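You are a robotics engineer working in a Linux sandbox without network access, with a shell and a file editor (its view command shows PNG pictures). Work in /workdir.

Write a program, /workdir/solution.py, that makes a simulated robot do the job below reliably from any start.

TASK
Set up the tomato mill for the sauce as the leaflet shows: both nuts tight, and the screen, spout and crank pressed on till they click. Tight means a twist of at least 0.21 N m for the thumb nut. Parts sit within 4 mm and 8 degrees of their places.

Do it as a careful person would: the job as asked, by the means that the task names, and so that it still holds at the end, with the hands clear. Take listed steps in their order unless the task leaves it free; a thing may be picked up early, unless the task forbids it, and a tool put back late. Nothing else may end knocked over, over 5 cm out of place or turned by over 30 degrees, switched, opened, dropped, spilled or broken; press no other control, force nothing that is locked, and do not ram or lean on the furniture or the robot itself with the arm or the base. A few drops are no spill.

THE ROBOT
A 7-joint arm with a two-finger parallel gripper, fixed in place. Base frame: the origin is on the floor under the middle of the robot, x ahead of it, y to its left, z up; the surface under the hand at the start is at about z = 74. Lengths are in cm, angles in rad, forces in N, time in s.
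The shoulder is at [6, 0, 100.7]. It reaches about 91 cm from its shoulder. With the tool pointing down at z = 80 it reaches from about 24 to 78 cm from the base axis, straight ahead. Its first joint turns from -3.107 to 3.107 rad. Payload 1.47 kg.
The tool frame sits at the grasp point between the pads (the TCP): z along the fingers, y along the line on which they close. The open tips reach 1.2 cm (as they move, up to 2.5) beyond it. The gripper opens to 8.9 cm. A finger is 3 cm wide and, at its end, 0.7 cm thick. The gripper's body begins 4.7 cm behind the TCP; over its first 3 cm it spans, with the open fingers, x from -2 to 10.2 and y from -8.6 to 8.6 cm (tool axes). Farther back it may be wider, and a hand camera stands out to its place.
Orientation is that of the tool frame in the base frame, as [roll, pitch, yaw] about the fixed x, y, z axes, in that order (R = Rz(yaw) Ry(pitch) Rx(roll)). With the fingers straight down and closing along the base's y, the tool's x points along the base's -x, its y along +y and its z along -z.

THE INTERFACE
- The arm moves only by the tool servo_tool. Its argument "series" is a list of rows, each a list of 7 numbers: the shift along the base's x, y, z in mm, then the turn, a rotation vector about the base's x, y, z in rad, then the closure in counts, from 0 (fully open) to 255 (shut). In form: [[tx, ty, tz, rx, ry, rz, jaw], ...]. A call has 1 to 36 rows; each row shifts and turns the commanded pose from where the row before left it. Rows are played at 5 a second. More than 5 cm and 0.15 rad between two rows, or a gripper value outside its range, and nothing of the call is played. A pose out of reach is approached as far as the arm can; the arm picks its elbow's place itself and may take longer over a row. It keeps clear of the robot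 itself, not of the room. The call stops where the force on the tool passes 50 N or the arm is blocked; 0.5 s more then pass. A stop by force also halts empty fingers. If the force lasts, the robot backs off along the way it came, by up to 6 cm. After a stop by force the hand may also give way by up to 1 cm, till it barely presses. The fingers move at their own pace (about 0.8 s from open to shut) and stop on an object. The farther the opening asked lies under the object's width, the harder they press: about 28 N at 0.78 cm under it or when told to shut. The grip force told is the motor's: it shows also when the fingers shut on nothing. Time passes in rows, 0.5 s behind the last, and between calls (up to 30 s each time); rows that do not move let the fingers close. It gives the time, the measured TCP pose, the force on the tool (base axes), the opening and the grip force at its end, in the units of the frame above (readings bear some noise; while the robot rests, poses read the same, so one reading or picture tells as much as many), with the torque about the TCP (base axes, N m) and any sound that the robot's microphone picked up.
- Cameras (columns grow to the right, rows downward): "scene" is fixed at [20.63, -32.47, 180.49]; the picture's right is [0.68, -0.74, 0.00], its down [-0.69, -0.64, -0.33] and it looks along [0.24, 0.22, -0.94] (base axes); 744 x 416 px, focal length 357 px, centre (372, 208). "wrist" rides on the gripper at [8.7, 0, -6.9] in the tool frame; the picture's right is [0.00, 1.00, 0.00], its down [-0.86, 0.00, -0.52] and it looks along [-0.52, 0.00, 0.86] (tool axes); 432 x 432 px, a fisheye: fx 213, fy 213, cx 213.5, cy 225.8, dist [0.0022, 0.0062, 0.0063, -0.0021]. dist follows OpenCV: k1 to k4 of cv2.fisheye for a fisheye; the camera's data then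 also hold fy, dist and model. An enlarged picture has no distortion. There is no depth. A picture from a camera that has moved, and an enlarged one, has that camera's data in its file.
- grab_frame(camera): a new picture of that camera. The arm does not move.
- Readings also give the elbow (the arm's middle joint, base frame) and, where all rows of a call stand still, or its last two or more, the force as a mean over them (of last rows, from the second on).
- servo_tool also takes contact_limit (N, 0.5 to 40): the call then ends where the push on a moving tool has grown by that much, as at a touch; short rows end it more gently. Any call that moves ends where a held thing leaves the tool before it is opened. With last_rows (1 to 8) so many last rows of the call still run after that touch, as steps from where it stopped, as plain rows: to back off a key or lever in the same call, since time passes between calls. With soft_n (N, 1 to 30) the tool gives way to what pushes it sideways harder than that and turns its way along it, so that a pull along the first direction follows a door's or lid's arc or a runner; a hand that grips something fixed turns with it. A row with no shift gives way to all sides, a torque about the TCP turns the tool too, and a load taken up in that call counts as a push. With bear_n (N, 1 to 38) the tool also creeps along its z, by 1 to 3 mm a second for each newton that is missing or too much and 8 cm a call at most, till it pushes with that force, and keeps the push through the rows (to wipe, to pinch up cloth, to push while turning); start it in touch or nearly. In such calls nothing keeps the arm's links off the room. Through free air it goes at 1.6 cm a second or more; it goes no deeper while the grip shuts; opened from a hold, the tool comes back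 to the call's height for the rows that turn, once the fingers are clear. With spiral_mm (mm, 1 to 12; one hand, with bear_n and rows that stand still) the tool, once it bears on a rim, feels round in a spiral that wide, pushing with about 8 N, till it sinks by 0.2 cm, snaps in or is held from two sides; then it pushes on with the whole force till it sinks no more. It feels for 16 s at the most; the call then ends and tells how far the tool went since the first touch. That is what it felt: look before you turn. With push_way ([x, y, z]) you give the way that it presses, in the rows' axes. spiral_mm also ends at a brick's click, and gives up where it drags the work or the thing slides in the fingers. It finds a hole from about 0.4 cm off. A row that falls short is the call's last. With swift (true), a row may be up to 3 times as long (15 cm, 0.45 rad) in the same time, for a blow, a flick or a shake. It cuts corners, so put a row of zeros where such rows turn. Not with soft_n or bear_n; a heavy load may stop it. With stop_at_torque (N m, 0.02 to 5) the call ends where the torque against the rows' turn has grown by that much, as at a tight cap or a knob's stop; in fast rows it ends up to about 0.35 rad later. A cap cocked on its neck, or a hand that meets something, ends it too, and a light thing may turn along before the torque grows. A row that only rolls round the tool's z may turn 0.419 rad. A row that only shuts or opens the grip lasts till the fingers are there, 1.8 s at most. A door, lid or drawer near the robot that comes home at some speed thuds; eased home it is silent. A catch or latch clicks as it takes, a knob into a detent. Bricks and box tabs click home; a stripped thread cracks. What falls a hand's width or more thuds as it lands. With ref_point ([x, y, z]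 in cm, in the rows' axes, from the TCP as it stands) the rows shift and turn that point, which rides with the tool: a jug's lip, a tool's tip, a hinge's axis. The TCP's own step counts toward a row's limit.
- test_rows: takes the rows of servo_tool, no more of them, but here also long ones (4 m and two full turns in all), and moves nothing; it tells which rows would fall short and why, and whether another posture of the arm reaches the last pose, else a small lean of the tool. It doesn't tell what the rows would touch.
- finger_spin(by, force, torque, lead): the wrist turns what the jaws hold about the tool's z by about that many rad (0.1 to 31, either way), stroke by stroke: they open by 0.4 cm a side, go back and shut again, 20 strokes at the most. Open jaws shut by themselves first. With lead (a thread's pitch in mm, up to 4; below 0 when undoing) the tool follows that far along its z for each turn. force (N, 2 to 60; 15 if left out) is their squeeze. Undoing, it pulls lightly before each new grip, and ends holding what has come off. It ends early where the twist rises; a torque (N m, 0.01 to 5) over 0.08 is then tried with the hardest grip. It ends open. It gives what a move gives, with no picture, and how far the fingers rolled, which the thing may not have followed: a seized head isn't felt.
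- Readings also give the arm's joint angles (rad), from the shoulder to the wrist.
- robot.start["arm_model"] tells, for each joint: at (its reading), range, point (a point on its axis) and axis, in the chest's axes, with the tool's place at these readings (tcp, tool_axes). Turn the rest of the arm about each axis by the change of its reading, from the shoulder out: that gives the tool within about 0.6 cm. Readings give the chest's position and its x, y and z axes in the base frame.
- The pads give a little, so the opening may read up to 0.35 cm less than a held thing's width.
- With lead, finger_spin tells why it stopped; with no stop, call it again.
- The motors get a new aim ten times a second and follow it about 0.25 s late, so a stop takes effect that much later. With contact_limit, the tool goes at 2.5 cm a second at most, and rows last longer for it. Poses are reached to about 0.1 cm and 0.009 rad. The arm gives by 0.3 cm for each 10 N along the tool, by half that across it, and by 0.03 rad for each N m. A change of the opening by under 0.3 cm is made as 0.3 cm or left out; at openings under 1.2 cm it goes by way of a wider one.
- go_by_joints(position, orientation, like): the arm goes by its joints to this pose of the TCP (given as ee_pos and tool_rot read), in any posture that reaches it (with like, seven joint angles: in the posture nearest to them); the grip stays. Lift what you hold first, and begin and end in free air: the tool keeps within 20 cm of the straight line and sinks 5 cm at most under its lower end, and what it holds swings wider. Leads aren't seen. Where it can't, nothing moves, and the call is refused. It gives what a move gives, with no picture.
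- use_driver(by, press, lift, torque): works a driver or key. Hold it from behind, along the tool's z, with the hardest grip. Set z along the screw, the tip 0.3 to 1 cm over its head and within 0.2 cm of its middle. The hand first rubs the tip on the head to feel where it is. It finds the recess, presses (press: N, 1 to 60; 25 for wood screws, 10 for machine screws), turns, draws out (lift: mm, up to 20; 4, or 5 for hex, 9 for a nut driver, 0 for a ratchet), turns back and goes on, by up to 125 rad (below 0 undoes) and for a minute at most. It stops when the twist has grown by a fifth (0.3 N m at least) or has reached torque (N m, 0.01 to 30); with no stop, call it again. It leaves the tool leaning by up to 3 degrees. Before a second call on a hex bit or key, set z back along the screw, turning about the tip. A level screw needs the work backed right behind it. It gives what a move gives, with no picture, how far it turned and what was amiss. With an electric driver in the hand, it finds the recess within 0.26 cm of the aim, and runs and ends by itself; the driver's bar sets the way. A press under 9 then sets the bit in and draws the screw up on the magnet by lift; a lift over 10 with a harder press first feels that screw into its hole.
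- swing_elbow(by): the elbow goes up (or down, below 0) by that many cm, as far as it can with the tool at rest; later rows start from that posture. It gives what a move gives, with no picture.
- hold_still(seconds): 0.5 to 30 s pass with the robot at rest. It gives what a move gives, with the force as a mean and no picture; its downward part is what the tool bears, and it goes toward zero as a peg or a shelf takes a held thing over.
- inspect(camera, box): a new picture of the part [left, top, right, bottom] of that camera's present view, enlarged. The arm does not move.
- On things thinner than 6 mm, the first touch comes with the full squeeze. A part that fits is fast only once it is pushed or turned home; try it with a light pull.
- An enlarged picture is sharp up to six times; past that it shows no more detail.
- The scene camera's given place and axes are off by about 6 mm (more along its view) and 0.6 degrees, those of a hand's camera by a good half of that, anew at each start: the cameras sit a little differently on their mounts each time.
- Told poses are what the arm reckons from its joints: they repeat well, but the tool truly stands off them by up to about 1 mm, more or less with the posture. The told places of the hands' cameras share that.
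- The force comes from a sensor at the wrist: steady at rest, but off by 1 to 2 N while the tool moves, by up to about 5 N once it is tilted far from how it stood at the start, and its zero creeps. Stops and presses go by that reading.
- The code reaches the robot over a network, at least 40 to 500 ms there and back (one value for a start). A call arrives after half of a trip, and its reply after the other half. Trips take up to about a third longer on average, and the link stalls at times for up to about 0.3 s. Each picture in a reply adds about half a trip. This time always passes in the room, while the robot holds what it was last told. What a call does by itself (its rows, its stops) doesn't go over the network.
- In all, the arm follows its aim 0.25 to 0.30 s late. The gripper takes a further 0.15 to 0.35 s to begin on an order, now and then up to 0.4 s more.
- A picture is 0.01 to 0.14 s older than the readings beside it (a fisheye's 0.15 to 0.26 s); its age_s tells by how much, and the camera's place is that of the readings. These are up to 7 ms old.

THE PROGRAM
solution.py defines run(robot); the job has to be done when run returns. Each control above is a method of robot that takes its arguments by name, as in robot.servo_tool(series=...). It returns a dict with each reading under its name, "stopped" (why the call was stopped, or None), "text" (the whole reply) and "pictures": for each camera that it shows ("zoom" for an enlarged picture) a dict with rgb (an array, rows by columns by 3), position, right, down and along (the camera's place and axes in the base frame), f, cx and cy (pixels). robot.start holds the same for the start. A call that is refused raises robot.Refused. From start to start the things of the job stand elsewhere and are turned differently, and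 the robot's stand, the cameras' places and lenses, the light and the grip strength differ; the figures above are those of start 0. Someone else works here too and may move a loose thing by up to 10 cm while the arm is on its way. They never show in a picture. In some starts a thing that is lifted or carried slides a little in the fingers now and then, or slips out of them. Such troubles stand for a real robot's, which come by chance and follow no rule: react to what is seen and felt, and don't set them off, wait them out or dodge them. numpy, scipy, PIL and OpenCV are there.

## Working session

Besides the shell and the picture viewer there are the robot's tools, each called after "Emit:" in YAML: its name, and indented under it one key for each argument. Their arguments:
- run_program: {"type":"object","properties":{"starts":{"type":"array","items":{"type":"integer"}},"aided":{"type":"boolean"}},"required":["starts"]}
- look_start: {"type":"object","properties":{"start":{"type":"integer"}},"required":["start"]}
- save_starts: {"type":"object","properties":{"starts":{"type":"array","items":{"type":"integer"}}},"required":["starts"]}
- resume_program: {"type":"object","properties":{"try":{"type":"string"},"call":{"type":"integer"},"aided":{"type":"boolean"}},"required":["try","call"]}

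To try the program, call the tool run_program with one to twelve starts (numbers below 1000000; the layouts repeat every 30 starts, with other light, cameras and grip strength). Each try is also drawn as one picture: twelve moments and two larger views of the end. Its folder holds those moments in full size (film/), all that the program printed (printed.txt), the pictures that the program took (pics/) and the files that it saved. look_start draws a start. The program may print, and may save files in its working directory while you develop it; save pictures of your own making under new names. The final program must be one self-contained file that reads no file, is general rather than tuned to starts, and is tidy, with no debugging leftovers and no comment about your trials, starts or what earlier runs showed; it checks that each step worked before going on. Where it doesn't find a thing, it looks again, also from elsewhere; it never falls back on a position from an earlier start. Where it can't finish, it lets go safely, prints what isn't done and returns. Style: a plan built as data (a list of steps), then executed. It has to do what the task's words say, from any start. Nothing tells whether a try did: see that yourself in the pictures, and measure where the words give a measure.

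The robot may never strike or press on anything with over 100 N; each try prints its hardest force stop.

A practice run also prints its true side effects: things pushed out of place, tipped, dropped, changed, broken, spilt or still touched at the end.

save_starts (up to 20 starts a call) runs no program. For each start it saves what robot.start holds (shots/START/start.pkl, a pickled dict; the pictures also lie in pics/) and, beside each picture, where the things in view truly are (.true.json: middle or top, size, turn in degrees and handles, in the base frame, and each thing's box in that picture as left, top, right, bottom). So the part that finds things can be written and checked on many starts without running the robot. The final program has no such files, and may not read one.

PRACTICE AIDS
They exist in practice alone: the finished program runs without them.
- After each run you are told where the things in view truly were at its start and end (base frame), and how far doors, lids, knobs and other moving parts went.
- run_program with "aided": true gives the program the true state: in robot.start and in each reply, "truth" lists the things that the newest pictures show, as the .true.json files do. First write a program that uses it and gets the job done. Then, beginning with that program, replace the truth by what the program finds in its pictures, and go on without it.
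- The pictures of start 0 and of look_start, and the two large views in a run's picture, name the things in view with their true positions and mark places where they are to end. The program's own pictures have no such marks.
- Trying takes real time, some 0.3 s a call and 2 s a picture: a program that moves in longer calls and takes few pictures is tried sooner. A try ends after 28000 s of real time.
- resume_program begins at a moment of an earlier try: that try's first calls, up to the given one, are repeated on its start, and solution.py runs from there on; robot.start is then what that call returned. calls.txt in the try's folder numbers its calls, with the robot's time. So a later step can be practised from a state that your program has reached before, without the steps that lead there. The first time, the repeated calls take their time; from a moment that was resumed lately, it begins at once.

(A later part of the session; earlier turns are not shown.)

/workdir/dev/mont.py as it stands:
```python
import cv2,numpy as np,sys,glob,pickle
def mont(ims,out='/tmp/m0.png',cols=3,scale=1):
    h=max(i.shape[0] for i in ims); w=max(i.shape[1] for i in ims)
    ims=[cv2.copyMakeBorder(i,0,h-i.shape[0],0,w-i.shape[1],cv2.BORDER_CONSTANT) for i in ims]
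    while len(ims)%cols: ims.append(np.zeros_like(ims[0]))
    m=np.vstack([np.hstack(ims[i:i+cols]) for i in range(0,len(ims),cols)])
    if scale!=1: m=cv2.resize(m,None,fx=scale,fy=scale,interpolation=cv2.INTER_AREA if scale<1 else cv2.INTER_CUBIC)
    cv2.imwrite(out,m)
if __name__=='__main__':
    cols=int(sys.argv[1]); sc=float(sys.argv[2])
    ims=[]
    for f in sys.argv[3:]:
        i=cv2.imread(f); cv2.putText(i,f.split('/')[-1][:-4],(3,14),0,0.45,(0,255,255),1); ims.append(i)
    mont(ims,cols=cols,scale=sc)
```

```bash
cd /workdir/dev; cat src/5_bench.py src/6_survey.py src/7_grip.py
```

```text
# ---------------------------------------------------------------- the bench

DOWN = np.diag([1.0, -1.0, -1.0])
OVER_LOOSE_THINGS = TABLE + 13
LONGEST_SWING = np.array([1.2] * 6 + [3.0])
DETOURS = [(-2, 0), (-4, 0), (-7, 0), (0, 5), (0, -5), (3, 0), (-4, 9), (-4, -9), (-10, 0), (6, 0), (2, 12), (2, -12), (-14, 0)]


def kind_of(name):
    return name.split()[-1]


class Bench:
    """Knows where the things are and takes the hand about among them."""

    def __init__(self, robot):
        self.arm = Arm(robot)
        self.camera = Camera(self.arm)
        self.poses, self.mill, self.taken = {}, ["base"], set()
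        self.held, self.in_hand, self.ground = None, None, None

    @property
    def loose(self):
        """The parts that stand on the bare table."""
        return [name for name, pose in self.poses.items() if name not in (*self.mill, *CRADLED, "leaflet", self.held)
                and (name in self.taken or not any(name in parts for parts in CRADLED.values()))]

    def group(self, name):
        """The thing with all that still lies on it, as (kind, pose in the group)."""
        return [(kind_of(name), np.eye(4)), *(item for item in CRADLED.get(name, {}).items() if item[0] not in self.taken)]

    def bodies(self, without=()):
        return [(kind_of(name), pose) for name, pose in self.poses.items() if name not in without]

    def cloud(self, without=()):
        return np.vstack([np.empty((0, 3))] + [carry(pose, SKINS[kind]) for kind, pose in self.bodies(without)])

    def hides(self, point, tool):
        """Whether the mill hides the point from the camera with the tool in that pose."""
        eye = (tool @ self.camera.mount)[:3, 3]
        backs = ((SHAPES[kind_of(name)], inverse(self.poses[name])) for name in self.mill if name != "base")
        return any(shape.hides(carry(back, [point]), carry(back, eye), 0.3)[0] for shape, back in backs)

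    def azimuth(self, point):
        out = point - self.arm.chain.shoulder
        return np.arctan2(out[1], out[0])

    def load(self):
        """Points on the fingertips and on what they hold, in the tool frame."""
        tips = np.array([(0, 0, tip_reach(self.arm.width))])
        return np.vstack([tips, carry(self.in_hand, SKINS[kind_of(self.held)][::5])]) if self.held else tips

    def open_up(self, least, tools=()):
        """Opens the fingers, for a freer view, as far as there is room here and in those poses."""
        cloud, widths = self.cloud(), [width for width in (WIDEST, 7.0, 5.0) if width > least]
        self.arm.jaws(next((width for width in widths if min(hand_room(tool, width, cloud) for tool in (self.arm.tool, *tools)) > 1.2), least))

    def raised(self, tool, level):
        """Poses over this one with all of the load above the level, the plainest first."""
        sideways, leaning = turn(EZ * self.azimuth(tool[:3, 3])), bool(tool[2, 2] > -0.98)
        for righting in (0.0, 0.6)[:1 + leaning]:
            pose = frame(tool[:3, 3], turn(righting * cross(tool[:3, 2], -EZ)) @ tool[:3, :3])
            rise = max(0.0, level - carry(pose, self.load())[:, 2].min())
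            slant = rise * tool[:3, 2] * (1, 1, 0) / min(tool[2, 2], -0.7)
            for shift in [np.zeros(3)] + [slant] * leaning + [sideways @ (x, y, 0) for x, y in DETOURS]:
                yield shifted(pose, shift + rise * EZ)

    def route(self, goal, posture):
        """Postures that lead to the goal, over raised waypoints where the direct way is not clear."""
        arm, cloud, load = self.arm, self.cloud([self.held]), self.load()
        tree = cKDTree(cloud)

        def room(tool):
            return min(hand_room(tool, arm.width, cloud), tree.query(carry(tool, load), distance_upper_bound=3)[0].min())

        ends, end_rooms = np.array([arm.tool[:3, 3], goal[:3, 3]]), np.array([room(arm.tool), room(goal)])

        def clear(first, last, care):
            for joints in np.linspace(first, last, int(abs(last - first).max() / 0.06) + 4)[1:-1]:
                tool = arm.chain.forward(joints)[0]
                off = tool[:3, 3] - ends
                floor = OVER_LOOSE_THINGS - 4 + 2 * care - 2 * max(0.0, 8 - np.hypot(*off.T[:2]).min())
                wanted = min(2.0, *(0.8 * end_rooms + 0.15 * np.linalg.norm(off, axis=1)))
                if carry(tool, load)[:, 2].min() < floor or room(tool) < min(wanted, care * wanted):
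                    return False
            return True

        def way_out(tool, joints, level, care):
            if carry(tool, load)[:, 2].min() > level - 0.3:
                return joints
            others = (arm.chain.solve(pose, joints) for pose in self.raised(tool, level))
            return next((other for other in others
                         if other is not None and abs(other[6] - joints[6]) < 1.5 and clear(joints, other, care)), None)

        for care, level in product((1.0, 0.4), (0, *(OVER_LOOSE_THINGS + np.arange(1, 32, 5)))):
            first, last = way_out(arm.tool, arm.joints, level, care), way_out(goal, posture, level, care)
            if first is not None and last is not None and clear(first, last, care):
                DBGROUTE.append((care, level))  #DBG
                return [first, last, posture]
        raise Trouble("there is no clear way for the hand")

    def travel(self, goal, posture):
        arm = self.arm
        route = [arm.joints, *self.route(goal, posture)]
        stops = [joints for first, last in zip(route, route[1:]) if last is not first
                 for joints in np.linspace(first, last, int((abs(last - first) / LONGEST_SWING).max()) + 2)[1:]]
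        for joints in stops:
            if not arm.swing(goal if joints is stops[-1] else arm.chain.forward(joints)[0], joints):
                raise Trouble(f"the arm was stopped on its way: {arm.reply['stopped']}")

    def vantage(self, point, distance, yaw, tilt=0.0):
        """The tool pose from which the camera, on the side `yaw` of the hand, looks at the point.
        With a tilt of 0 the tool is upright, with 0.54 the camera looks straight down."""
        axes = turn(EZ * yaw) @ turn(EY * -tilt) @ DOWN
        mount = self.camera.mount
        return frame(point - axes @ (mount[:3, 3] + distance * mount[:3, 2]), axes)

    def visit(self, tools):
        """Goes to the first of the poses that is in reach and in free air; tells whether there was one."""
        cloud = self.cloud([self.held])
        for tool in tools:
            postures = self.arm.chain.follow([tool])
            if postures and hand_room(tool, self.arm.width, cloud) > 2.5:
                self.travel(tool, postures[0])
                self.arm.rest()
                return True
        return False
# ---------------------------------------------------------------- finding the things

LEVEL = np.array([1, 1, 0.05, 0, 0, 0.1])


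def calibrate(bench, pose):
    """Fits the base and the camera's mounting together to pictures from all round."""
    pictures = []
    for side, x, distance, tilt in ((-2.6, 0, 22, 0), (-1.6, 20, 32, 0.45), (-0.9, -2, 30, -0.1), (0, 0, 22, 0), (0.7, 18, 28, 0),
                                    (1.5, -2, 32, 0.45), (2.5, 0, 22, 0)):
        point = carry(pose, (x, 0, 3))
        if bench.visit(bench.vantage(point, distance + more, bench.azimuth(point) + side, tilt) for more in (0, 4, -4)):
            pictures.append(bench.camera.zoom(carry(pose, SKINS["base"])))
    match = fit(bench.group("base"), pose, pictures, (1, 1, 0.02, 0.001, 0.001, 0.05), reaches=np.geomspace(1.2, 0.08, 10),
                camera_slack=(0.4, 0.4, 0.6, 0.008, 0.008, 0.008))
    if len(pictures) < 5 or match.share < 0.5:
        return False
    bench.camera.mount = bench.camera.mount @ match.fix
    bench.poses.update(base=match.pose, leaflet=match.pose @ LEAFLET)
    return True


def find_base(bench):
    shoulder = bench.arm.chain.shoulder

    def in_reach(places):
        return abs(np.linalg.norm(places[..., :2] - shoulder[:2], axis=-1) - 55) < 25

    for azimuth in (None, 0.3, -0.5, 1.1, -1.3, 1.9):
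        if azimuth is not None:
            point = np.r_[shoulder[:2], TABLE] + 42 * turn(EZ * azimuth) @ EX
            bench.visit([bench.vantage(point, 48, azimuth, 0.54)])
        for score, pose in seek("base", bench.group("base"), shoulder, 90, in_reach, [bench.camera.wide()], most=2):
            middle = carry(pose, (9, 0, 3))
            views = (bench.vantage(middle, 42, bench.azimuth(middle) + side, 0.3) for side in (-1.5, 1.5, 0))
            if score < 0.15 or not bench.visit(views):
                continue
            match = fit(bench.group("base"), pose, [bench.camera.zoom(carry(pose, SKINS["base"]), 3.0)],
                        (2, 2, 0.3, 0.005, 0.005, 0.1), reaches=(2.0, 1.5, 1.0, 0.7, 0.5, 0.3, 0.2))
            if match.share > 0.45:
                bench.poses.update(base=match.pose, leaflet=match.pose @ LEAFLET)
                if calibrate(bench, upright(*match.pose[:2, 3], TABLE, heading(match.pose))):
                    return
    raise Trouble("the mill's base was not found")


def free_ground(bench, without=()):
    """Tells which places lie on the work area and are not taken by a known thing."""
    taken = cKDTree(bench.cloud(without)[:, :2])
    back = inverse(bench.poses["base"])

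    def allowed(places):
        x, y, _ = np.moveaxis(carry(back, places), -1, 0)
        free = (abs(x - 4) < 60) & (abs(y) < 34)
        free[free] = taken.query(places[free][:, :2], distance_upper_bound=1.0)[0] > 0.9
        return free
    return allowed


def overview(bench, points, sides, distance=44):
    """Wide pictures straight down on the points."""
    return [bench.camera.wide() for point in points
            if bench.visit(bench.vantage(point, distance, bench.azimuth(point) + side, 0.5) for side in sides)]


def settle(bench, name, pose):
    bench.poses.update({name: pose, **{part: pose @ place for part, place in bench.group(name)[1:]}})


def confirm(bench, name, pose):
    """Takes a close look at a place where the thing may stand; records it if it does."""
    kind, members = kind_of(name), bench.group(name)
    points = carry(pose, np.vstack([carry(place, SKINS[member]) for member, place in members]))
    middle = points.mean(0)
    views = (bench.vantage(middle, distance, bench.azimuth(middle) + side, tilt)
             for distance, side, tilt in product((32, 38), (1.2, -1.2, 0), (0.25, 0.55)))
    if not bench.visit(views):
        return False
    picture = bench.camera.zoom(points, 2.0)
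    poses = [pose, spun(pose, np.pi)] if kind == "housing" else [pose]
    match = max((fit(members, guess, [picture], LEVEL, reaches=(0.9, 0.6, 0.4, 0.25, 0.15), screens=bench.bodies([name]))
                 for guess in poses), key=lambda match: match.share)
    if match.share > LOOKS[kind].share:
        settle(bench, name, match.pose)
    return match.share > LOOKS[kind].share


def search(bench, names, centre, radius, pictures):
    """Finds what it can of the named things in the pictures; returns the names of the others."""
    missing = []
    for name in names:
        leads = seek(kind_of(name), bench.group(name), centre, radius, free_ground(bench), pictures)
        if not any(score > 0.12 and confirm(bench, name, pose) for score, pose in leads):
            missing.append(name)
    return missing


def survey(bench, names):
    """Finds the named things anywhere on the work area, from other sides if need be."""
    base = bench.poses["base"]
    for sides, stations in (((0, 0.5, -0.5), ((-30, -8), (3, -8), (36, -8))),
                            ((1.6, -1.6), ((-36, 5), (-14, -14), (20, -14), (42, 0))),
                            ((-1.6, 1.6), ((-42, -10), (-22, 10), (3, -16), (36, 8)))):
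        pictures = overview(bench, carry(base, [(x, y, 0) for x, y in stations]), sides)
        names = search(bench, names, carry(base, (4, 0, 0)), 68, pictures)
        if not names:
            return
    raise Trouble("not found: " + ", ".join(names))


def look_again(bench, name):
    """Finds a thing that has been moved, first round its last place."""
    name = next((holder for holder, parts in CRADLED.items() if name in parts and name not in bench.taken), name)
    place = carry(bench.poses.pop(name), LOOKS[kind_of(name)].middle) * (1, 1, 0) + TABLE * EZ
    for part, _ in bench.group(name)[1:]:
        del bench.poses[part]
    if search(bench, [name], place, 14, overview(bench, [place], (0, 0.8, -0.8), 36)):
        survey(bench, [name])
# ---------------------------------------------------------------- choosing grips

@dataclass(eq=False)
class Grip:
    """The tool's pose in the part's frame, the width held, the opening to come with, and how much it is shunned."""
    tool: np.ndarray
    width: float
    opening: float
    cost: float


def grips(point, width, depths, spare=1.6, pitches=(0,), rolls=(0,), yaw=0.0, cost=0.0, back_cost=0.0):
    """Grips from above that close along the part's y, with the tips `depth` past the point.
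    The camera is on the side of +x, or, at `back_cost`, on the other."""
    found = []
    for depth, pitch, roll, back in product(depths, pitches, rolls, (0, 1)):
        axes = turn(EZ * yaw) @ turn(EX * roll) @ turn(EY * pitch) @ DOWN @ turn(EZ * np.pi * back)
        found.append(Grip(frame(np.add(point, (depth - tip_reach(width)) * axes[:, 2]), axes), width, min(width + spare, WIDEST),
                          cost + back * back_cost + 2 * abs(depth - depths[0]) + 3 * abs(pitch)))
    return found


LEANS = (0, 0.2, -0.2, 0.4, -0.4)
GRIPS = {
    "bowl": grips((0, 4.21, 4.96), 0.58, (2.0,), 2.4, LEANS[:3]),
    "cup": grips((0, 0, 4.96), 5.6, (2.2,), 1.8, LEANS[:3]) + grips((0, 2.4, 4.96), 0.8, (2.0,), 1.6, cost=2),
    "housing": grips(ORIGIN, 5.8, (0.9,), 1.8, LEANS[:3], (0, 0.15, -0.15)),
    "nut": grips((0, 0, 2), 2.6, (1.4, 1.1), 1.8, LEANS),
    "worm": [grip for x, pitches in ((3.9, LEANS[:3]), (4.4, (-0.2, -0.3, -0.4)), (5.0, (-0.3, -0.4)))
             for grip in grips((x, 0, 0), 4.66, (0.9, 0.6), 1.4, pitches, back_cost=2)],
    "screen": grips((1.6, 0, 0), 6.8, (1.0, 0.7), 1.6, LEANS[:3], back_cost=2),
    "spout": [grip for x in (2.1, 2.6) for grip in grips((x, 0, 0), 3.6, (0.7, 0.45, 0.2), 1.4, LEANS, back_cost=2)],
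    "bush": grips((-0.8, 0, 0), 2.2, (0.42,), 1.4, yaw=np.pi, back_cost=2),
    "crank": [grip for lean, down, depths in ((1.05, 3.5, (0.7, 0.1)), (0.92, 3.8, (0.7, 0.0)), (0.79, 4.15, (0.7,)),
                                              (1.56, 3.8, (0.5,)), (1.8, 3.8, (0.3,)))
              for grip in grips((-1.58, 0, -down), 0.44, depths, 1.2, (-lean,), yaw=np.pi / 2, cost=-3 * lean)],
    "hopper": grips((0, 5.72, 7.4), 0.56, (1.6,), 1.8, LEANS[:3]),
    "pusher": grips((0, 0, 10.8), 2.38, (2.8,), 2.0, LEANS[:3]),
}
SPINS = {"bowl": EZ, "cup": EZ, "nut": EZ, "hopper": EZ, "pusher": EZ, "worm": EX, "screen": EX, "spout": EX, "bush": EX}


@dataclass
class Stance:
    """A tool pose at work, the poses that lead to it, the first of them first, and the postures for those."""
    path: list
    postures: list
    cost: float


def lean_of(tool):
    return np.arccos(np.clip(-tool[2, 2], -1, 1))


def backed(tool, distance):
    return shifted(tool, -distance * tool[:3, 2])


def rolled(tool, angle):
    return tool @ upright(0, 0, 0, angle)


def spins_of(kind, pose, under=-EZ):
    """The poses that serve as well as this one; a lying part keeps its side `under` roughly down."""
    if kind not in SPINS:
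        return [pose]
    if SPINS[kind] is EZ:
        return [pose @ upright(0, 0, 0, yaw) for yaw in np.arange(24) * np.pi / 12]
    level = np.arctan2(-pose[2, 1], pose[2, 2]) - np.arctan2(under[1], -under[2])
    return [pose @ frame(axes=turn(EX * (level + roll))) for roll in np.arange(-6, 7) * 0.1]


def best_stance(bench, paths, width, cloud, most=np.inf, drawback=lambda path: 0.0):
    """Of the tool paths, the one with the best mix of upright hand, room and easy posture."""
    best = Stance([], [], most)
    for cost, path in sorted(((4 * lean_of(path[-1]) ** 2 + drawback(path), path) for path in paths), key=lambda item: item[0]):
        if cost >= best.cost or lean_of(path[-1]) > 1.1:
            break
        near = cloud[np.linalg.norm(cloud - path[-1][:3, 3], axis=1) < 32]
        room = min(hand_room(tool, width, near, 2.0) for tool in path[::-1])
        cost += 0.5 / max(room, 0.01) - 0.25
        postures = room > 0.08 and cost < best.cost and bench.arm.chain.follow([path[0], path[-1]])
        if postures:
            joints = postures[-1]
            cost += 0.5 * abs(joints[2]) + 0.05 * joints[6] ** 2 + 2 * max(0.0, 0.9 - joints[3])
            if cost < best.cost:
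                best = Stance(path, postures, cost)
    return best if best.path else None


def approach(tool):
    """The way down to a grip, from where the part is seen well."""
    rise = max(7.0, (OVER_LOOSE_THINGS + 2 - tool[2, 3]) / max(-tool[2, 2], 0.75))
    return [backed(tool, distance) for distance in (rise, 4.0, 1.5, 0.0)]
```

```bash
cd /workdir/dev; cat src/9_dbg.py x1.py x2.py build.py sumry lg; cat dry.py dryall; ls . ../runs/032_start18 ../runs/032_start4
```

```text
# ---- debug harness
import pickle, time, sys, os
np.set_printoptions(precision=2, suppress=True, linewidth=200)
LOG = []; DBGROUTE = []
def log(*a):
    s = ' '.join(f'{x:.3f}' if isinstance(x, (float, np.floating)) else str(x) for x in a)
    with open('log.txt', 'a') as f: f.write(s + '\n')

class Spy:
    def __init__(s, robot, n=0):
        s.r = robot; s.start = robot.start; s.Refused = robot.Refused; s.n = n; s.t0 = time.time(); s.truth = None
    def __getattr__(s, name):
        f = getattr(s.r, name)
        def call(**k):
            try: r = f(**k)
            except Exception as e:
                log('  REFUSED', name, str(e)[:300]); raise
            s.n += 1
            if 'truth' in r: s.truth = r['truth']
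            if name not in ('inspect', 'grab_frame', 'test_rows'):
                known = ('time_s','ee_pos','tool_rot','force:','torque','gripper_width','grasp_force','joint angles','elbow','chest','joints allow','truth')
                extra = [l for l in r['text'].split('\n') if l.strip() and not l.startswith(known)]
                kk = {a: b for a, b in k.items() if a not in ('series', 'position', 'orientation', 'like')}
                d = np.sum(k['series'], 0)[:3] / 10 if 'series' in k else ''
                log(f"  #{s.n} {name[:5]} t{r['time_s']:.0f} r{time.time()-s.t0:.0f}", d, kk or '', np.array(r['ee_pos']), 'F', np.round(r['force'], 1), 'T', np.array(r['torque']), 'w', r['gripper_width'], r['grasp_force'],
                    np.array(r['joint angles']) if name == 'go_by_joints' else '', ' | '.join(extra)[:400])
            return r
        return call

def pose_str(p): return f"{p[:3,3]} yaw {np.degrees(heading(p)):.1f}"

def draw(pic, bodies, screens=(), col=(0, 255, 0), im=None, k=1):
    if im is None:
        im = np.ascontiguousarray(pic.rgb[:, :, ::-1].astype(np.uint8))
        if k != 1: im = cv2.resize(im, None, fx=k, fy=k, interpolation=cv2.INTER_CUBIC)
    if bodies:
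        pts, _ = pic.outline(bodies, max(0.08, 5 / pic.scale(bodies[0][1][:3, 3])), screens)
        px = pic.project(pts)
        for u, v in px[pic.holds(px)]: cv2.circle(im, (int(round(((u + .5) * k - .5) * 16)), int(round(((v + .5) * k - .5) * 16))), 11, col, -1, cv2.LINE_AA, 4)
    return im

_fit = fit
NFIT = [0]
def fit(members, pose, pictures, slack, pivot=None, reaches=(0.3, 0.15, 0.08), screens=(), camera_slack=(0,)*6):
    t = time.time()
    m = _fit(members, pose, pictures, slack, pivot, reaches, screens, camera_slack)
    if QUIET: return m
    NFIT[0] += 1
    pv = frame(pose[:3, 3]) if pivot is None else pivot
    d = twist_of(inverse(pv) @ m.pose @ inverse(pose) @ pv)
    log(f' fit{NFIT[0]}', '+'.join(k for k, _ in members), f'share {m.share:.2f}', pose_str(m.pose), 'moved', d[:3], np.degrees(d[3:]), ('fix ' + str(twist_of(m.fix).round(4).tolist())) if any(camera_slack) else '', f'{time.time()-t:.1f}s')
    os.makedirs('fits', exist_ok=True)
    ims = []
    for p in pictures[:4]:
        im = draw(p.taken_from(p.pose @ m.fix), [(k, m.pose @ pl) for k, pl in members], screens)
        cv2.putText(im, f'{NFIT[0]} {members[0][0]} {m.share:.2f}', (3, 14), 0, .5, (0, 255, 255), 1); ims.append(im)
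    pk = [dict({k: v for k, v in vars(p).items() if k not in ('rgb', 'cache', 'hand')}, jpg=cv2.imencode('.jpg', p.rgb.astype(np.uint8), [1, 97, cv2.IMWRITE_JPEG_SAMPLING_FACTOR, cv2.IMWRITE_JPEG_SAMPLING_FACTOR_444])[1], blocks=p.hand[0].blocks, tool=p.hand[1]) for p in pictures]
    pickle.dump(dict(members=members, pose=pose, pictures=pk, slack=slack, pivot=pivot, reaches=reaches, screens=screens, camera_slack=camera_slack, out=m.pose, share=m.share, fix=m.fix), open(f'fits/{NFIT[0]:03d}.pkl', 'wb'))
    if ims: cv2.imwrite(f'fits/{NFIT[0]:03d}.jpg', np.hstack(ims), [1, 88])
    return m
QUIET = False

def save_state(b, tag):
    r = b.arm.robot; b.arm.robot = None; cache = b.camera.lens.cache; b.camera.lens.cache = {}; rep = b.arm.reply
    b.arm.reply = {k: v for k, v in rep.items() if k not in ('pictures', 'truth')}
    lens = {k: v for k, v in vars(b.camera.lens).items() if k not in ('hand',)}
    st = dict(n=r.n, bench={k: v for k, v in vars(b).items() if k not in ('arm', 'camera')}, arm={k: v for k, v in vars(b.arm).items() if k != 'chain'},
              chain=vars(b.arm.chain), cam={k: v for k, v in vars(b.camera).items() if k not in ('arm', 'lens')}, lens=lens)
    pickle.dump(st, open(f'state_{tag}.pkl', 'wb'))
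    b.arm.robot = r; b.arm.reply = rep
    log(f'== state {tag} at call {r.n}')

def load_state(robot, path):
    st = pickle.load(open(path, 'rb'))
    def make(cls, d):
        o = cls.__new__(cls); vars(o).update(d); return o
    b = make(Bench, st['bench']); b.arm = make(Arm, st['arm']); b.arm.chain = make(Chain, st['chain'])
    b.camera = make(Camera, st['cam']); b.camera.arm = b.arm; b.camera.lens = make(Picture, st['lens'])
    if 'told' in st['cam']: b.camera.mount = b.camera.told @ b.camera.fix
    b.arm.robot = Spy(robot, st['n']) if robot is not None else None
    return b

def finger_check(b):
    tip = tip_reach(0); sh = Shape()
    sh.bars = [(np.array([1.5, y, tip - 1.7]), np.array([1.5, y, tip - .2])) for y in (-.62, .62)] + [(np.array([1.5, -.6, tip - .1]), np.array([1.5, .6, tip - .1]))]
    SHAPES['fingers'] = sh
    b.arm.jaws(0); b.arm.rest(); p = b.camera.zoom(carry(b.arm.tool, [(0, 0, 1.0)]), 2.5); tool = p.hand[1]; p.hand = (Shape(), tool)
    k = _fit([('fingers', np.eye(4))], tool, [p], (0, .4, .2, 0, 0, 0), tool, (.4, .3, .2, .1, .06, .04))
    log('FINGERS', (inverse(tool) @ k.pose)[1:3, 3], k.share); b.arm.jaws(WIDEST)

def snap(b, tag, points=None):
    p = b.camera.wide() if points is None else b.camera.zoom(points)
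    cv2.imwrite(f'{tag}.jpg', np.hstack([draw(p, []), draw(p, [(k, q) for k, q in b.bodies([b.held]) if k != 'leaflet'] + ([(kind_of(b.held), b.arm.tool @ b.in_hand)] if b.held else []))]))

def load_fit(path):
    d = pickle.load(open(path, 'rb')); ps = []
    for k in d['pictures']:
        p = Picture.__new__(Picture); vars(p).update(k); p.rgb = cv2.imdecode(k['jpg'], 1).astype(np.float32); p.cache = {}
        sh = Shape(); sh.blocks = k['blocks']; p.hand = (sh, k['tool']); ps.append(p)
    d['pictures'] = ps
    return d

MIDS = {k: (v.min(0) + v.max(0)) / 2 for k, v in SKINS.items()}
def truth_log(b, name, pose):
    k = kind_of(name); c = carry(pose, MIDS[k])
    ts = [t for t in (b.arm.robot.truth or []) if k in t['name'] and 'rest' not in t['name']]
    if ts:
        t = min(ts, key=lambda t: np.linalg.norm(c - t['centre']))
        log('TRUTH', name, 'err', c - t['centre'], 'tilt', t['tilt'], 'c', t['centre'])
def run(robot):
    robot = Spy(robot); b = Bench(robot)
    try:
        take_stock(b)
        for k, p in b.poses.items(): log('POSE', k, pose_str(p))
        save_state(b, 0)
        for i, step in enumerate(PLAN):
            log('== step', step.part)
            carry_out(b, step)
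            save_state(b, i + 1)
        log('ALL DONE')
    except Trouble as t:
        log('TROUBLE', t); print(t); b.arm.rest(); snap(b, 'trouble'); save_state(b, 't')
def run(robot):
    b = load_state(robot, '/workdir/runs/024_start0/state_9b.pkl'); arm = b.arm
    f = Fitter(b, PLAN[9]); f.idle = arm.force
    f.drift = frame((0.06, -0.04, -0.01))
    f.step.mate(f); f.check(); b.mill.append(f.name); save_state(b, 10)
    snap(b, 'a', carry(b.poses['housing'], [(-12, 0, 0), (-3, 0, 0)]))
    for i in range(10, 12):
        log('== step', PLAN[i].part)
        f = Fitter(b, PLAN[i]); f.pick(); save_state(b, f'{i}a'); f.bring()
        snap(b, f'sight{i}'); save_state(b, f'{i}b')
        f.step.mate(f); f.check(); b.mill.append(f.name); save_state(b, i + 1)
import glob,sys,re
def source(final=False,extra=None):
    t='\n\n'.join(open(f).read().rstrip('\n')+'\n' for f in sorted(glob.glob('/workdir/dev/src/[0-8]*.py')))
    if final: return ''.join(l for l in t.splitlines(True) if '#DBG' not in l)
    for f in sorted(glob.glob('/workdir/dev/src/9*.py')): t+='\n\n'+open(f).read()
    if extra: t+='\n\n'+open(extra).read()
    return t
def nodebug(): return source(final=True)
if __name__=='__main__':
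    a=sys.argv[1:]
    t=source(final='final' in a,extra=next((x for x in a if x.endswith('.py')),None))
    compile(t,'solution.py','exec'); open('/workdir/solution.py','w').write(t); open("/workdir/dev/sol.py","w").write(source())
#!/bin/bash
# one compact line set per run
for d in "$@"; do echo "## $d"; /workdir/dev/lg $d/log.txt | grep -E "CHECK|TWIST.*True|REFUSED|TROUBLE|heard: (pop|thud|crack)|PARKED|ALL DONE|spiral" | sed -E 's/CHECK ([a-z ]+) ([0-9.]{4})[0-9]* /\1 \2 /; s/TWIST \[.* ([0-9.]+)\] True/tw \1/; s/.*(#[0-9]+) .*spiral.*/\1 spiral/; s/-?0\.( |\])/0\1/g' | cut -c1-150 | tr '\n' ';'; echo; done
#!/bin/bash
# compact log
sed -E "s/\{'stop_at_torque': [0-9.]+\}/TQ/; s/\[0\. 0\. 0\.\] //; s/\{'seconds': 0.5\}//; s/mean force: \[[^]]*\]//; s/\{'contact_limit': ([0-9.]+)\}/CL\1/; s/the force on the tool changed by as much.*got/TOUCH/; s/the torque grew by.*measured one/TWIST/; s/, .push_way.: [^}]*//; s/ r[0-9]+ / /; s/ +/ /g; s/\[ /[/g; s/ \]/]/g; s/(w [0-9.]+)0 [0-9.]+/\1/" "$@" | cut -c1-260
exec(open('/workdir/dev/sol.py').read())
log=lambda *a:None
truth_log=log
class Fake:
    class Refused(Exception): pass
    def __init__(s,k):
        s.start=pickle.load(open(f'/workdir/shots/{k}/start.pkl','rb')); s.ch=Chain(s.start); s.ch.low=s.ch.low-.1; s.ch.high=s.ch.high+.1; s.q=np.array(s.start['joint angles']); s.T=s.ch.forward(s.q)[0]; s.w=8.88; s.obj=0; s.notes=[]; s.n=0
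        s.T=frame(s.start['ee_pos'],Rotation.from_euler('xyz',s.start['tool_rot']).as_matrix())
    def rep(s): return {'ee_pos':s.T[:3,3].copy(),'tool_rot':Rotation.from_matrix(s.T[:3,:3]).as_euler('xyz'),'joint angles':s.q,'gripper_width':s.w,'force':[0,0,0],'torque':[0,0,0],'text':'','stopped':None}
    def servo_tool(s,series,**k):
        for r in series: s.T=frame(s.T[:3,3]+np.array(r[:3])/10,turn(r[3:6])@s.T[:3,:3]); s.w=max(WIDEST-.035*r[6],s.obj,0)
        q=s.ch.solve(s.T,s.q)
        if q is None: s.notes.append('unreach')
        else:
            if abs(q[6]-s.q[6])>3: s.notes.append('j7wrap')
            s.q=q
        return s.rep()
    def go_by_joints(s,position,orientation,like):
        s.T=frame(position,Rotation.from_euler('xyz',orientation).as_matrix()); s.q=np.array(like); return s.rep()
    def hold_still(s,seconds): return s.rep()
_F=Fitter
class Dry(Fitter):
    def spot(s): s.arm.robot.obj=s.grip.width; return True
    def sight(s): pass
    def take(s,g,st):
        s.info=f'lean {lean_of(st.path[-1]):.2f} c{st.cost:.1f}'; _F.take(s,g,st)
    def measure_held(s): pass
    def lay_down(s,suits):
        _F.lay_down(s,suits); s.arm.robot.obj=0; s.arm.robot.notes.append(f"parked {s.name} {carry(inverse(s.bench.poses['base']),s.bench.poses[s.name][:3,3])[:2].round()}")
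    def placing(s,*a):
        s.st=_F.placing(s,*a); return s.st
    def enter(s,w,d): s.slide(max(d,0),5)
    def slide(s,d,f): return _F.slide(s,max(d,0),f)
    def press(s,f):
        if s.kind!='worm': s.arm.clicks+=1
    def let_go(s): s.arm.robot.obj=0; _F.let_go(s)
    def draw_tight(s,m): return True
    def check(s): s.arm.jaws(WIDEST); s.bench.poses[s.name]=s.seat
Fitter=Dry
Arm.strokes=lambda s,*a: False
Q0=np.array([.3,-.3,0,1.9,0,1.4,0])
def dry(k,poses,steps=range(12)):
    b=Bench(Fake(k)); b.poses=dict(poses); out=[]; b.ground=Delaunay(b.cloud(['leaflet'])[::7,:2])
    for i,step in enumerate(PLAN):
        if i not in steps: b.poses[step.part]=b.poses[step.parent]@frame(step.seat); b.mill.append(step.part); continue
        f=Dry(b,step); t=time.time(); DBGROUTE.clear(); b.arm.robot.notes=[]
        try:
            f.pick(); f.bring(); place=f.st
            try: getattr(f,step.mate.__name__)()
            except Trouble as e:
                if 'did not click' not in str(e): raise
            f.check(); b.mill.append(step.part); err=''
        except Trouble as e:
            err=str(e); b.held=None; b.arm.swing(b.arm.chain.forward(Q0)[0],Q0); b.arm.robot.obj=0; b.poses[step.part]=b.poses[step.parent]@frame(step.seat); b.mill.append(step.part); place=None
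        least=min([r[0] for r in DBGROUTE]+[3]); dt=time.time()-t
        if err or b.arm.robot.notes or least<1 or dt>12 or max(place.cost,float(f.info.split('c')[1]))>(5.5 if i==9 else 2.5):
            out.append(f"{step.part}: {err} {getattr(f,'info','')} place {place and round(place.cost,1)} way {least:.1f} {set(b.arm.robot.notes) or ''} {dt:.0f}s")
    return out
if __name__=='__main__':
    L=pickle.load(open('layouts.pkl','rb'))
    for k in eval(sys.argv[1]):
        t=time.time(); o=dry(k,L[k]); print(k,f'{time.time()-t:.0f}s',' | '.join(o),flush=True)
#!/bin/bash
cd /workdir/dev; export OMP_NUM_THREADS=1
timeout 1500 python3 dry.py "$1[0::2]" > /tmp/d0.txt 2>&1 &
timeout 1500 python3 dry.py "$1[1::2]" > /tmp/d1.txt 2>&1; wait
cat /tmp/d0.txt /tmp/d1.txt | sort -n | awk 'NF>2' | cut -c1-330
.:
F1.pkl
F2.pkl
F3.pkl
build.py
c1.py
c2.py
c3.py
c4.py
c5.py
c6.py
c7.py
c8.py
c9.py
col.py
dry.py
dryall
e1.py
e2.py
e3.py
f1.py
f2.py
f3.py
f4.py
fitd.py
geom.py
layouts.pkl
layouts.py
lg
lib0.py
models.py
mont.py
resid.py
show.py
sol.py
src
sumry
t1.py
t2.py
t3.py
t4.py
t5.py
t6.py
t7.py
t8.py
tri.py
x1.py
x2.py
x3.py

../runs/032_start18:
calls.txt
film
film.png
fits
log.txt
pics
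printed.txt
solution.py
state_0.pkl
state_1.pkl
state_2.pkl
state_3.pkl
state_4.pkl
state_5.pkl
state_6.pkl
state_7.pkl
state_8.pkl
state_9.pkl
state_t.pkl
trouble.jpg

../runs/032_start4:
calls.txt
film
film.png
fits
log.txt
pics
printed.txt
solution.py
state_0.pkl
state_1.pkl
state_10.pkl
state_11.pkl
state_2.pkl
state_3.pkl
state_4.pkl
state_5.pkl
state_6.pkl
state_7.pkl
state_8.pkl
state_9.pkl
state_t.pkl
trouble.jpg
```

```bash
cd /workdir/dev; ./lg ../runs/032_start18/log.txt | sed -n '/== step crank/,$p' | grep -v "servo.*w [0-9.]* *$" | cut -c1-220 | head -50; echo; ./lg ../runs/032_start4/log.txt | sed -n '/== step pusher/,$p' | cut -c1-200
```

```text
== step crank
 #412 go_by t889 [29.59 60.91 88.97] F [-0.1 -0.3 -0.6] T [0.07 -0.01 0.] w 8.89 [1.26 0.54 -0.05 1.6 -0.1 0.79 0.5] 
 #413 hold_ t890 [29.61 60.92 88.98] F [0.1 -0.5 -0.5] T [0.08 0.03 0.] w 8.89 
 fit90 crank share 0.81 [35.5 64.65 77.] yaw -44.9 moved [-0.03 -0.01 0.01] [-0.01 0.01 -0.23] 0.1s
 fit91 crank share 0.82 [35.49 64.67 77.01] yaw -44.9 moved [-0.03 0.01 0.01] [-0.09 0.19 -0.03] 0.1s
 #422 go_by t904 [30.83 62.16 91.29] F [-0.7 0. -0.9] T [0. -0.11 -0.06] w 0.68 [1.24 0.57 -0.03 1.48 -0.11 0.88 0.49] 
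 #423 go_by t907 [37.05 37.38 91.29] F [-0.1 -0.1 -1.2] T [0.03 0.01 -0.01] w 0.68 [0.74 0.07 0.05 2.14 0.3 0.89 -1.49] 
 #424 go_by t908 [36.97 37.43 88.92] F [-0.5 -0.8 -1.3] T [0.12 -0.02 -0.02] w 0.68 [0.74 0.11 0.06 2.17 0.31 0.81 -1.51] 
 #425 hold_ t909 [37.03 37.47 89.01] F [-0.5 -0.5 -1.1] T [0.08 -0.03 -0.03] w 0.68 
 fit92 crank share 0.68 [36.24 42.06 86.94] yaw 30.1 moved [0.02 0.03 -0.04] [-0. 0.22 -0.02] 0.1s
TRUTH crank err [-0.02 -0.03 -0.01] tilt 90 c [34.7, 37.2, 86.9]
 #428 servo t918 [0. 0. -3.4] CL3 [35.7 39.94 77.27] F [-0.5 -0.7 0.2] T [0.02 -0.07 -0.04] w 0.68 stopped in row 18: TOUCH
PARKED crank [34.84 44.54 75.2] yaw 30.0
 #433 go_by t927 [32.55 43.69 85.76] F [-0.4 -0.8 -0.6] T [0.09 -0.03 -0.02] w 8.89 [1.05 0.37 -0.02 1.86 -0.01 1.06 0.43] 
 #434 go_by t930 [31.39 47.35 88.98] F [-0.4 -0.5 -0.9] T [0.01 -0.05 0.02] w 8.89 [1.27 0.56 -0.04 1.51 -0.36 1.43 2.4] 
 #435 hold_ t932 [31.42 47.34 88.99] F [-0.2 -0.4 -0.8] T [0. -0.04 0.01] w 8.89 
 fit93 crank share 0.76 [34.93 44.51 75.19] yaw 29.9 moved [0.06 -0.07 -0.01] [0.12 -0.22 -0.13] 0.0s
 fit94 crank share 0.77 [34.93 44.51 75.19] yaw 29.8 moved [-0. -0. -0.01] [0.15 0.05 -0.04] 0.0s
 #444 go_by t947 [33.95 42.99 91.28] F [-0.3 0.1 -1.] T [-0.02 -0.04 0.] w 0.68 [1.23 0.42 -0.07 1.66 -0.38 1.39 2.34] 
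 #445 go_by t950 [40.5 41.12 94.45] F [-0.4 -0.4 -1.1] T [0.01 -0.06 0.02] w 0.68 [1.15 0.21 0.02 2.03 -1.02 1.08 0.72] 
 #446 go_by t953 [36.2 41.81 93.74] F [-0.2 -0.4 -1.6] T [0.03 -0.1 0.03] w 0.68 [1.05 -0.01 0.11 2.4 -1.64 0.75 -0.91] 
 #447 go_by t954 [47.66 44.81 84.17] F [-0.6 -0.4 -1.3] T [0.03 -0.1 0.01] w 0.68 [0.98 0.44 -0.03 2.08 -1.99 0.64 -0.66] 
 #448 hold_ t955 [47.63 44.81 84.19] F [-0.6 -0.4 -1.4] T [0.03 -0.1 0.01] w 0.68 
 fit95 crank share 0.31 [49.99 43.82 86.46] yaw -74.8 moved [0.07 -0.05 0.03] [0.04 -0.19 0.07] 0.0s
TRUTH crank err [-0.09 -0.01 0.41] tilt 90 c [49.1, 47.5, 82.6]
 fit96 bowl+cup+housing+nut+nut+worm+screen+spout+bush share 0.74 [0.06 -0.09 0.04] yaw -0.1 moved [0.03 0. 0.01] [-0.1 -0.05 -0.07] 0.2s
 #457 go_by t968 [41.74 40.14 94.22] F [-0.4 -0.5 -0.5] T [0.02 -0.07 0.03] w 3.80 [0.99 0.01 0.01 2.36 -1.75 0.63 -0.93] 
 #458 go_by t969 [53.99 39.16 98.73] F [-0.5 -0.4 -0.5] T [0.02 -0.07 0.05] w 3.80 [0.93 0.36 -0. 1.72 -0.97 1.07 -0.15] 
 #459 go_by t971 [49.98 43.87 95.34] F [-0.1 -0.4 -0.4] T [0.03 0.03 -0.01] w 3.80 [0.85 0.7 0.02 1.08 -0.22 1.51 0.63] 
 #460 hold_ t972 [49.98 43.86 95.34] F [-0.1 -0.4 -0.4] T [0.04 0.02 -0.01] w 3.80 
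 #471 hold_ t985 [50.54 42.21 89.27] F [-4. -1.8 13.3] T [-0.31 -0.04 -0.1] w 3.69 
x 0.419 0.625 [0.34 -4.15 13.7] [[-2.42, 0.1, -0.09], [1.15, 0.07, 0.84]] False
 #473 hold_ t988 [50.54 42.12 89.35] F [-4.4 -1.6 13.8] T [-0.32 -0.05 -0.09] w 3.27 
x 0.099 0.205 [0.04 -4.48 14.2] [[-2.13, 0.07, 0.01], [1.04, 0.07, 0.82]] False
 #475 hold_ t990 [50.59 42.03 89.4] F [-4.4 -1. 13.1] T [-0.31 -0.07 -0.08] w 3.00 
x -0.221 -0.065 [-0.54 -4.32 13.5] [[-1.89, 0.08, 0.08], [1.02, 0.08, 0.83]] False
 #477 hold_ t993 [50.61 41.86 89.48] F [-4.3 -0.8 14.] T [-0.32 -0.02 -0.09] w 2.58 
x -0.541 -0.485 [-0.7 -4.17 14.4] [[-1.51, 0.07, 0.19], [0.99, 0.07, 0.84]] False
TROUBLE ('the crank did not click', 'crank')
 #482 hold_ t999 [49.94 44.09 97.76] F [-0.7 -0.1 -0.5] T [-0.01 -0.07 0.01] w 2.47 
== state t at call 483

== step pusher
 #557 servo t1198 [28.92 53.63 106.22] F [0.4 -1. -0.1] T [0.16 0.06 -0.02] w 8.83 
 #558 go_by t1200 [33.98 35.98 99.17] F [0. -0.6 0.1] T [0.1 0. -0.02] w 8.83 [0.95 -0.06 -0.04 2.04 0. 1.16 0.12] 
 #559 go_by t1201 [34.01 36.06 91.46] F [-0.2 -0.7 -0.3] T [0.12 -0.02 -0.02] w 8.83 [0.94 0.02 -0.03 2.18 0. 0.94 0.12] 
 #560 hold_ t1202 [33.96 35.97 91.5] F [0.1 -0.7 -0.2] T [0.11 0.02 -0.02] w 8.83 
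 fit116 pusher share 0.56 [33.97 36.06 74.] yaw -29.9 moved [-0.05 0.06 -0.] [0. -0. 0.01] 0.1s
 #562 servo t1204 [-0.02 0.08 -2.5] CL5 [33.97 36.06 88.94] F [0.2 -0.7 0.3] T [0.11 0.03 -0.02] w 8.83 
 fit117 pusher share 0.54 [33.96 36.05 73.99] yaw -29.9 moved [-0. -0.01 -0.] [0. -0. 0.01] 0.1s
 #564 servo t1206 [33.99 36.03 88.94] F [0.2 -0.6 0.] T [0.1 0.03 -0.02] w 4.37 
 #565 servo t1209 [-0.01 -0.01 -4.5] CL5 [33.98 36.02 84.48] F [-0.4 -0.9 0.2] T [0.15 -0.07 -0.02] w 4.37 
 #566 servo t1211 [33.98 36.01 84.46] F [-0.3 -0.7 0.5] T [0.1 -0.05 -0.01] w 2.53 
 #567 servo t1212 [-0. 0. 1.5] [33.95 36.02 85.99] F [0.1 -1.1 -0.5] T [0.17 0.01 -0.03] w 2.53 
 #568 servo t1214 [-0. 0. 4.5] [34. 36.03 90.47] F [0.1 -0.6 -0.8] T [0.11 0.01 -0.02] w 2.53 
 #569 go_by t1216 [34.02 36.03 113.46] F [0. -1.1 -0.5] T [0.17 -0.01 -0.03] w 2.53 [0.89 -0.05 0.02 1.62 0. 1.57 0.12] 
 #570 go_by t1218 [34.15 50.95 113.41] F [0. -0.6 -0.2] T [0.11 -0.01 -0.02] w 2.53 [1.05 0.48 0.03 0.91 -0.01 1.75 0.02] 
 #571 go_by t1219 [34.17 50.9 109.66] F [0.1 -1.1 0.] T [0.17 0.02 -0.02] w 2.53 [1.04 0.41 0.03 1.13 -0.01 1.59 0.02] 
 #572 hold_ t1220 [34.15 50.91 109.6] F [0.1 -1. 0.2] T [0.17 0.02 -0.02] w 2.53 
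 fit118 pusher share 0.24 [34.71 51.53 99.14] yaw -15.0 moved [0. 0.02 0.03] [-0.98 4.86 0.04] 0.1s
TROUBLE ('the pusher is not seen in the hand', 'pusher')
 #574 hold_ t1222 [34.15 50.91 109.61] F [0.2 -0.9 0.1] T [0.15 0.02 -0.02] w 2.53 
== state t at call 575
```

```bash
cd /workdir/dev; ls ../runs/032_start4/fits | tail -4; python3 mont.py 3 1 ../runs/032_start18/fits/09[1-6].jpg
```

```text
117.jpg
117.pkl
118.jpg
118.pkl
```

View /tmp/m0.png

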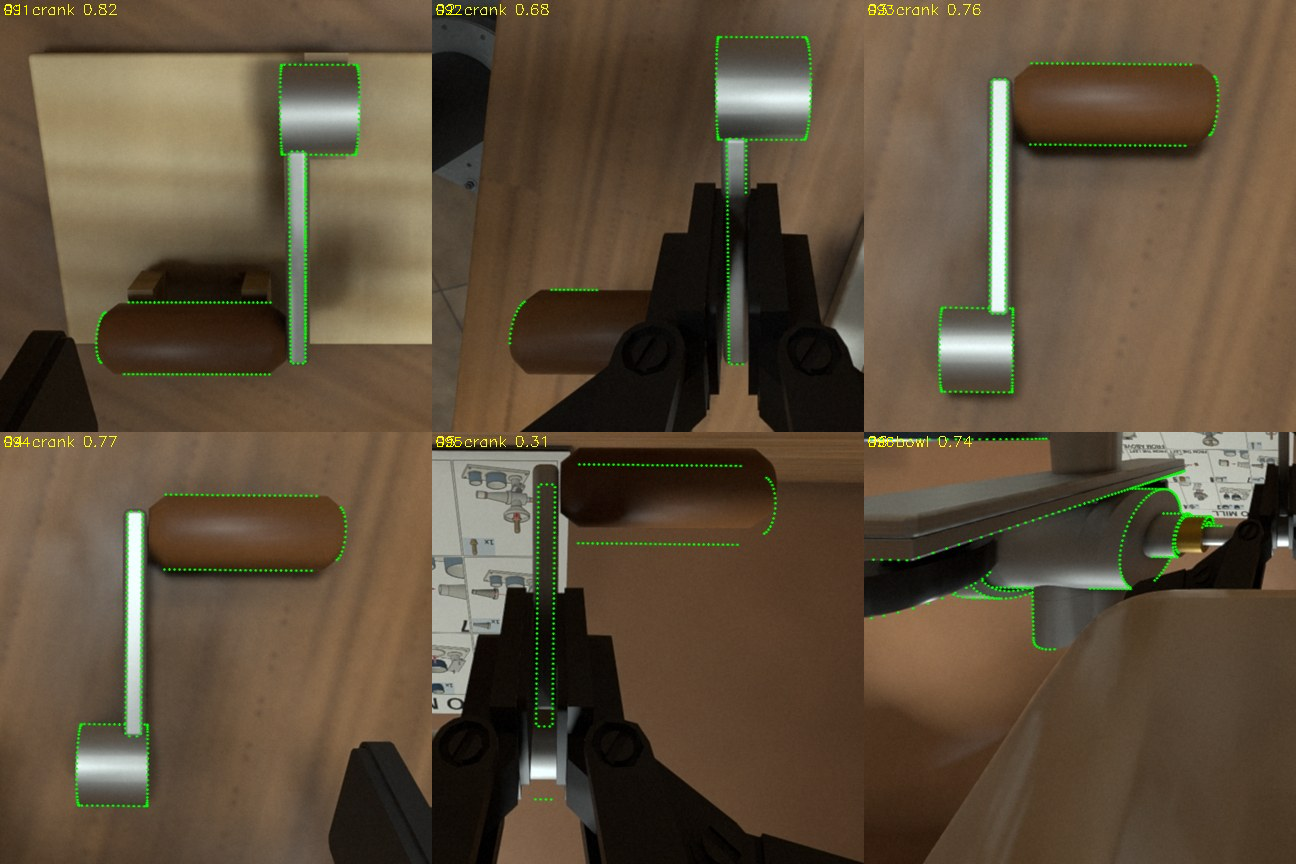

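```bash
cd /workdir/dev; python3 mont.py 3 1 ../runs/032_start4/fits/11[6-8].jpg ../runs/032_start4/trouble.jpg; grep -h -B1 -A0 "TRUTH" ../runs/032_*/log.txt | grep -A1 fit | grep -v "^--" | paste - - | sed -E 's/ fit[0-9]+ //; s/\[[^]]*\] yaw [-0-9.]+ //; s/ [0-9.]+s\t/ /; s/tilt.*//' | sort | awk '{k=$1; if (k=="pusher"||k=="crank"||k=="hopper") print}' | cut -c1-150
```

```text
crank share 0.31 moved [ 0.07 -0.05  0.03] [ 0.04 -0.19  0.07]  TRUTH crank err [-0.09 -0.01  0.41] 
crank share 0.61 moved [ 0.02  0.01 -0.07] [0.05 0.06 0.23]  TRUTH crank err [ 0.13  0.07 -0.  ] 
crank share 0.62 moved [-0.02  0.06 -0.01] [0.08 0.01 0.06]  TRUTH crank err [-0.03 -0.02 -0.01] 
crank share 0.66 moved [-0.03 -0.11 -0.06] [-0.02 -0.01  0.05]  TRUTH crank err [-0.02 -0.01 -0.08] 
crank share 0.67 moved [-0.01  0.06  0.02] [-0.01  0.12 -0.26]  TRUTH crank err [ 0.   -0.01  0.08] 
crank share 0.68 moved [ 0.02  0.03 -0.04] [-0.    0.22 -0.02]  TRUTH crank err [-0.02 -0.03 -0.01] 
crank share 0.72 moved [ 0.01 -0.1  -0.03] [-0.07 -0.61  0.29]  TRUTH crank err [ 0.03 -0.02  0.  ] 
crank share 0.74 moved [-0.01  0.03  0.05] [-0.21  2.19  0.19]  TRUTH crank err [ 0.01 -0.03 -0.05] 
crank share 0.81 moved [ 0.07 -0.02  0.23] [-0.42  3.04 -0.12]  TRUTH crank err [ 0.04 -0.06 -0.04] 
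hopper share 0.83 moved [0.06 0.12 0.01] [ 0.21 -0.14 -0.05]  TRUTH hopper err [-0.02 -0.04  0.01] 
hopper share 0.84 moved [ 0.09 -0.    0.02] [-0.14 -0.13  0.08]  TRUTH hopper err [-0.01 -0.1  -0.03] 
hopper share 0.86 moved [-0.05  0.03  0.03] [-0.12  0.02 -0.04]  TRUTH hopper err [ 0.02  0.05 -0.12] 
hopper share 0.86 moved [0.01 0.02 0.  ] [ 0.23  0.09 -0.01]  TRUTH hopper err [ 0.05 -0.03 -0.  ] 
hopper share 0.87 moved [-0.05  0.03  0.02] [-0.1   0.25 -0.04]  TRUTH hopper err [ 0.    0.05 -0.03] 
pusher share 0.54 moved [-0.04 -0.02  0.04] [-0.08  0.05  0.  ]  TRUTH pusher err [ 0.03 -0.1  -0.12] 
pusher share 0.55 moved [-0.03 -0.    0.04] [ 0.05 -0.1   0.  ]  TRUTH pusher err [ 0.03  0.01 -0.03] 
pusher share 0.57 moved [0.03 0.04 0.04] [ 0.32 -0.01 -0.  ]  TRUTH pusher err [-0.01 -0.04 -0.04] 
pusher share 0.58 moved [ 0.    0.06 -0.  ] [ 0.41 -0.02  0.  ]  TRUTH pusher err [-0.04 -0.01 -0.03] 
pusher share 0.59 moved [-0.01 -0.04  0.05] [-0.31 -0.05  0.  ]  TRUTH pusher err [ 0.    0.05 -0.04] 
pusher share 0.59 moved [-0.02 -0.    0.05] [ 0.44  0.02 -0.  ]  TRUTH pusher err [ 0.02 -0.05 -0.01] 
pusher share 0.60 moved [-0.01  0.03  0.03] [ 0.24 -0.19 -0.  ]  TRUTH pusher err [-0.06 -0.11 -0.07] 
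pusher share 0.60 moved [-0.05  0.02  0.03] [ 0.04 -0.    0.  ]  TRUTH pusher err [-0.07 -0.04 -0.02] 
pusher share 0.63 moved [-0.01  0.    0.01] [0.02 0.07 0.  ]  TRUTH pusher err [-0.06 -0.01 -0.03] 
pusher share 0.63 moved [0.01 0.02 0.02] [ 0.07 -0.01 -0.  ]  TRUTH pusher err [-0.    0.01 -0.05] 
pusher share 0.64 moved [-0.02  0.    0.01] [-0.02  0.13  0.  ]  TRUTH pusher err [ 0.01 -0.06 -0.05] 
pusher share 0.64 moved [-0.02 -0.    0.01] [-0.04  0.13  0.  ]  TRUTH pusher err [-0.01  0.01 -0.11] 
pusher share 0.68 moved [-0.02  0.    0.02] [0.02 0.14 0.  ]  TRUTH pusher err [-0.08 -0.03 -0.11] 
```

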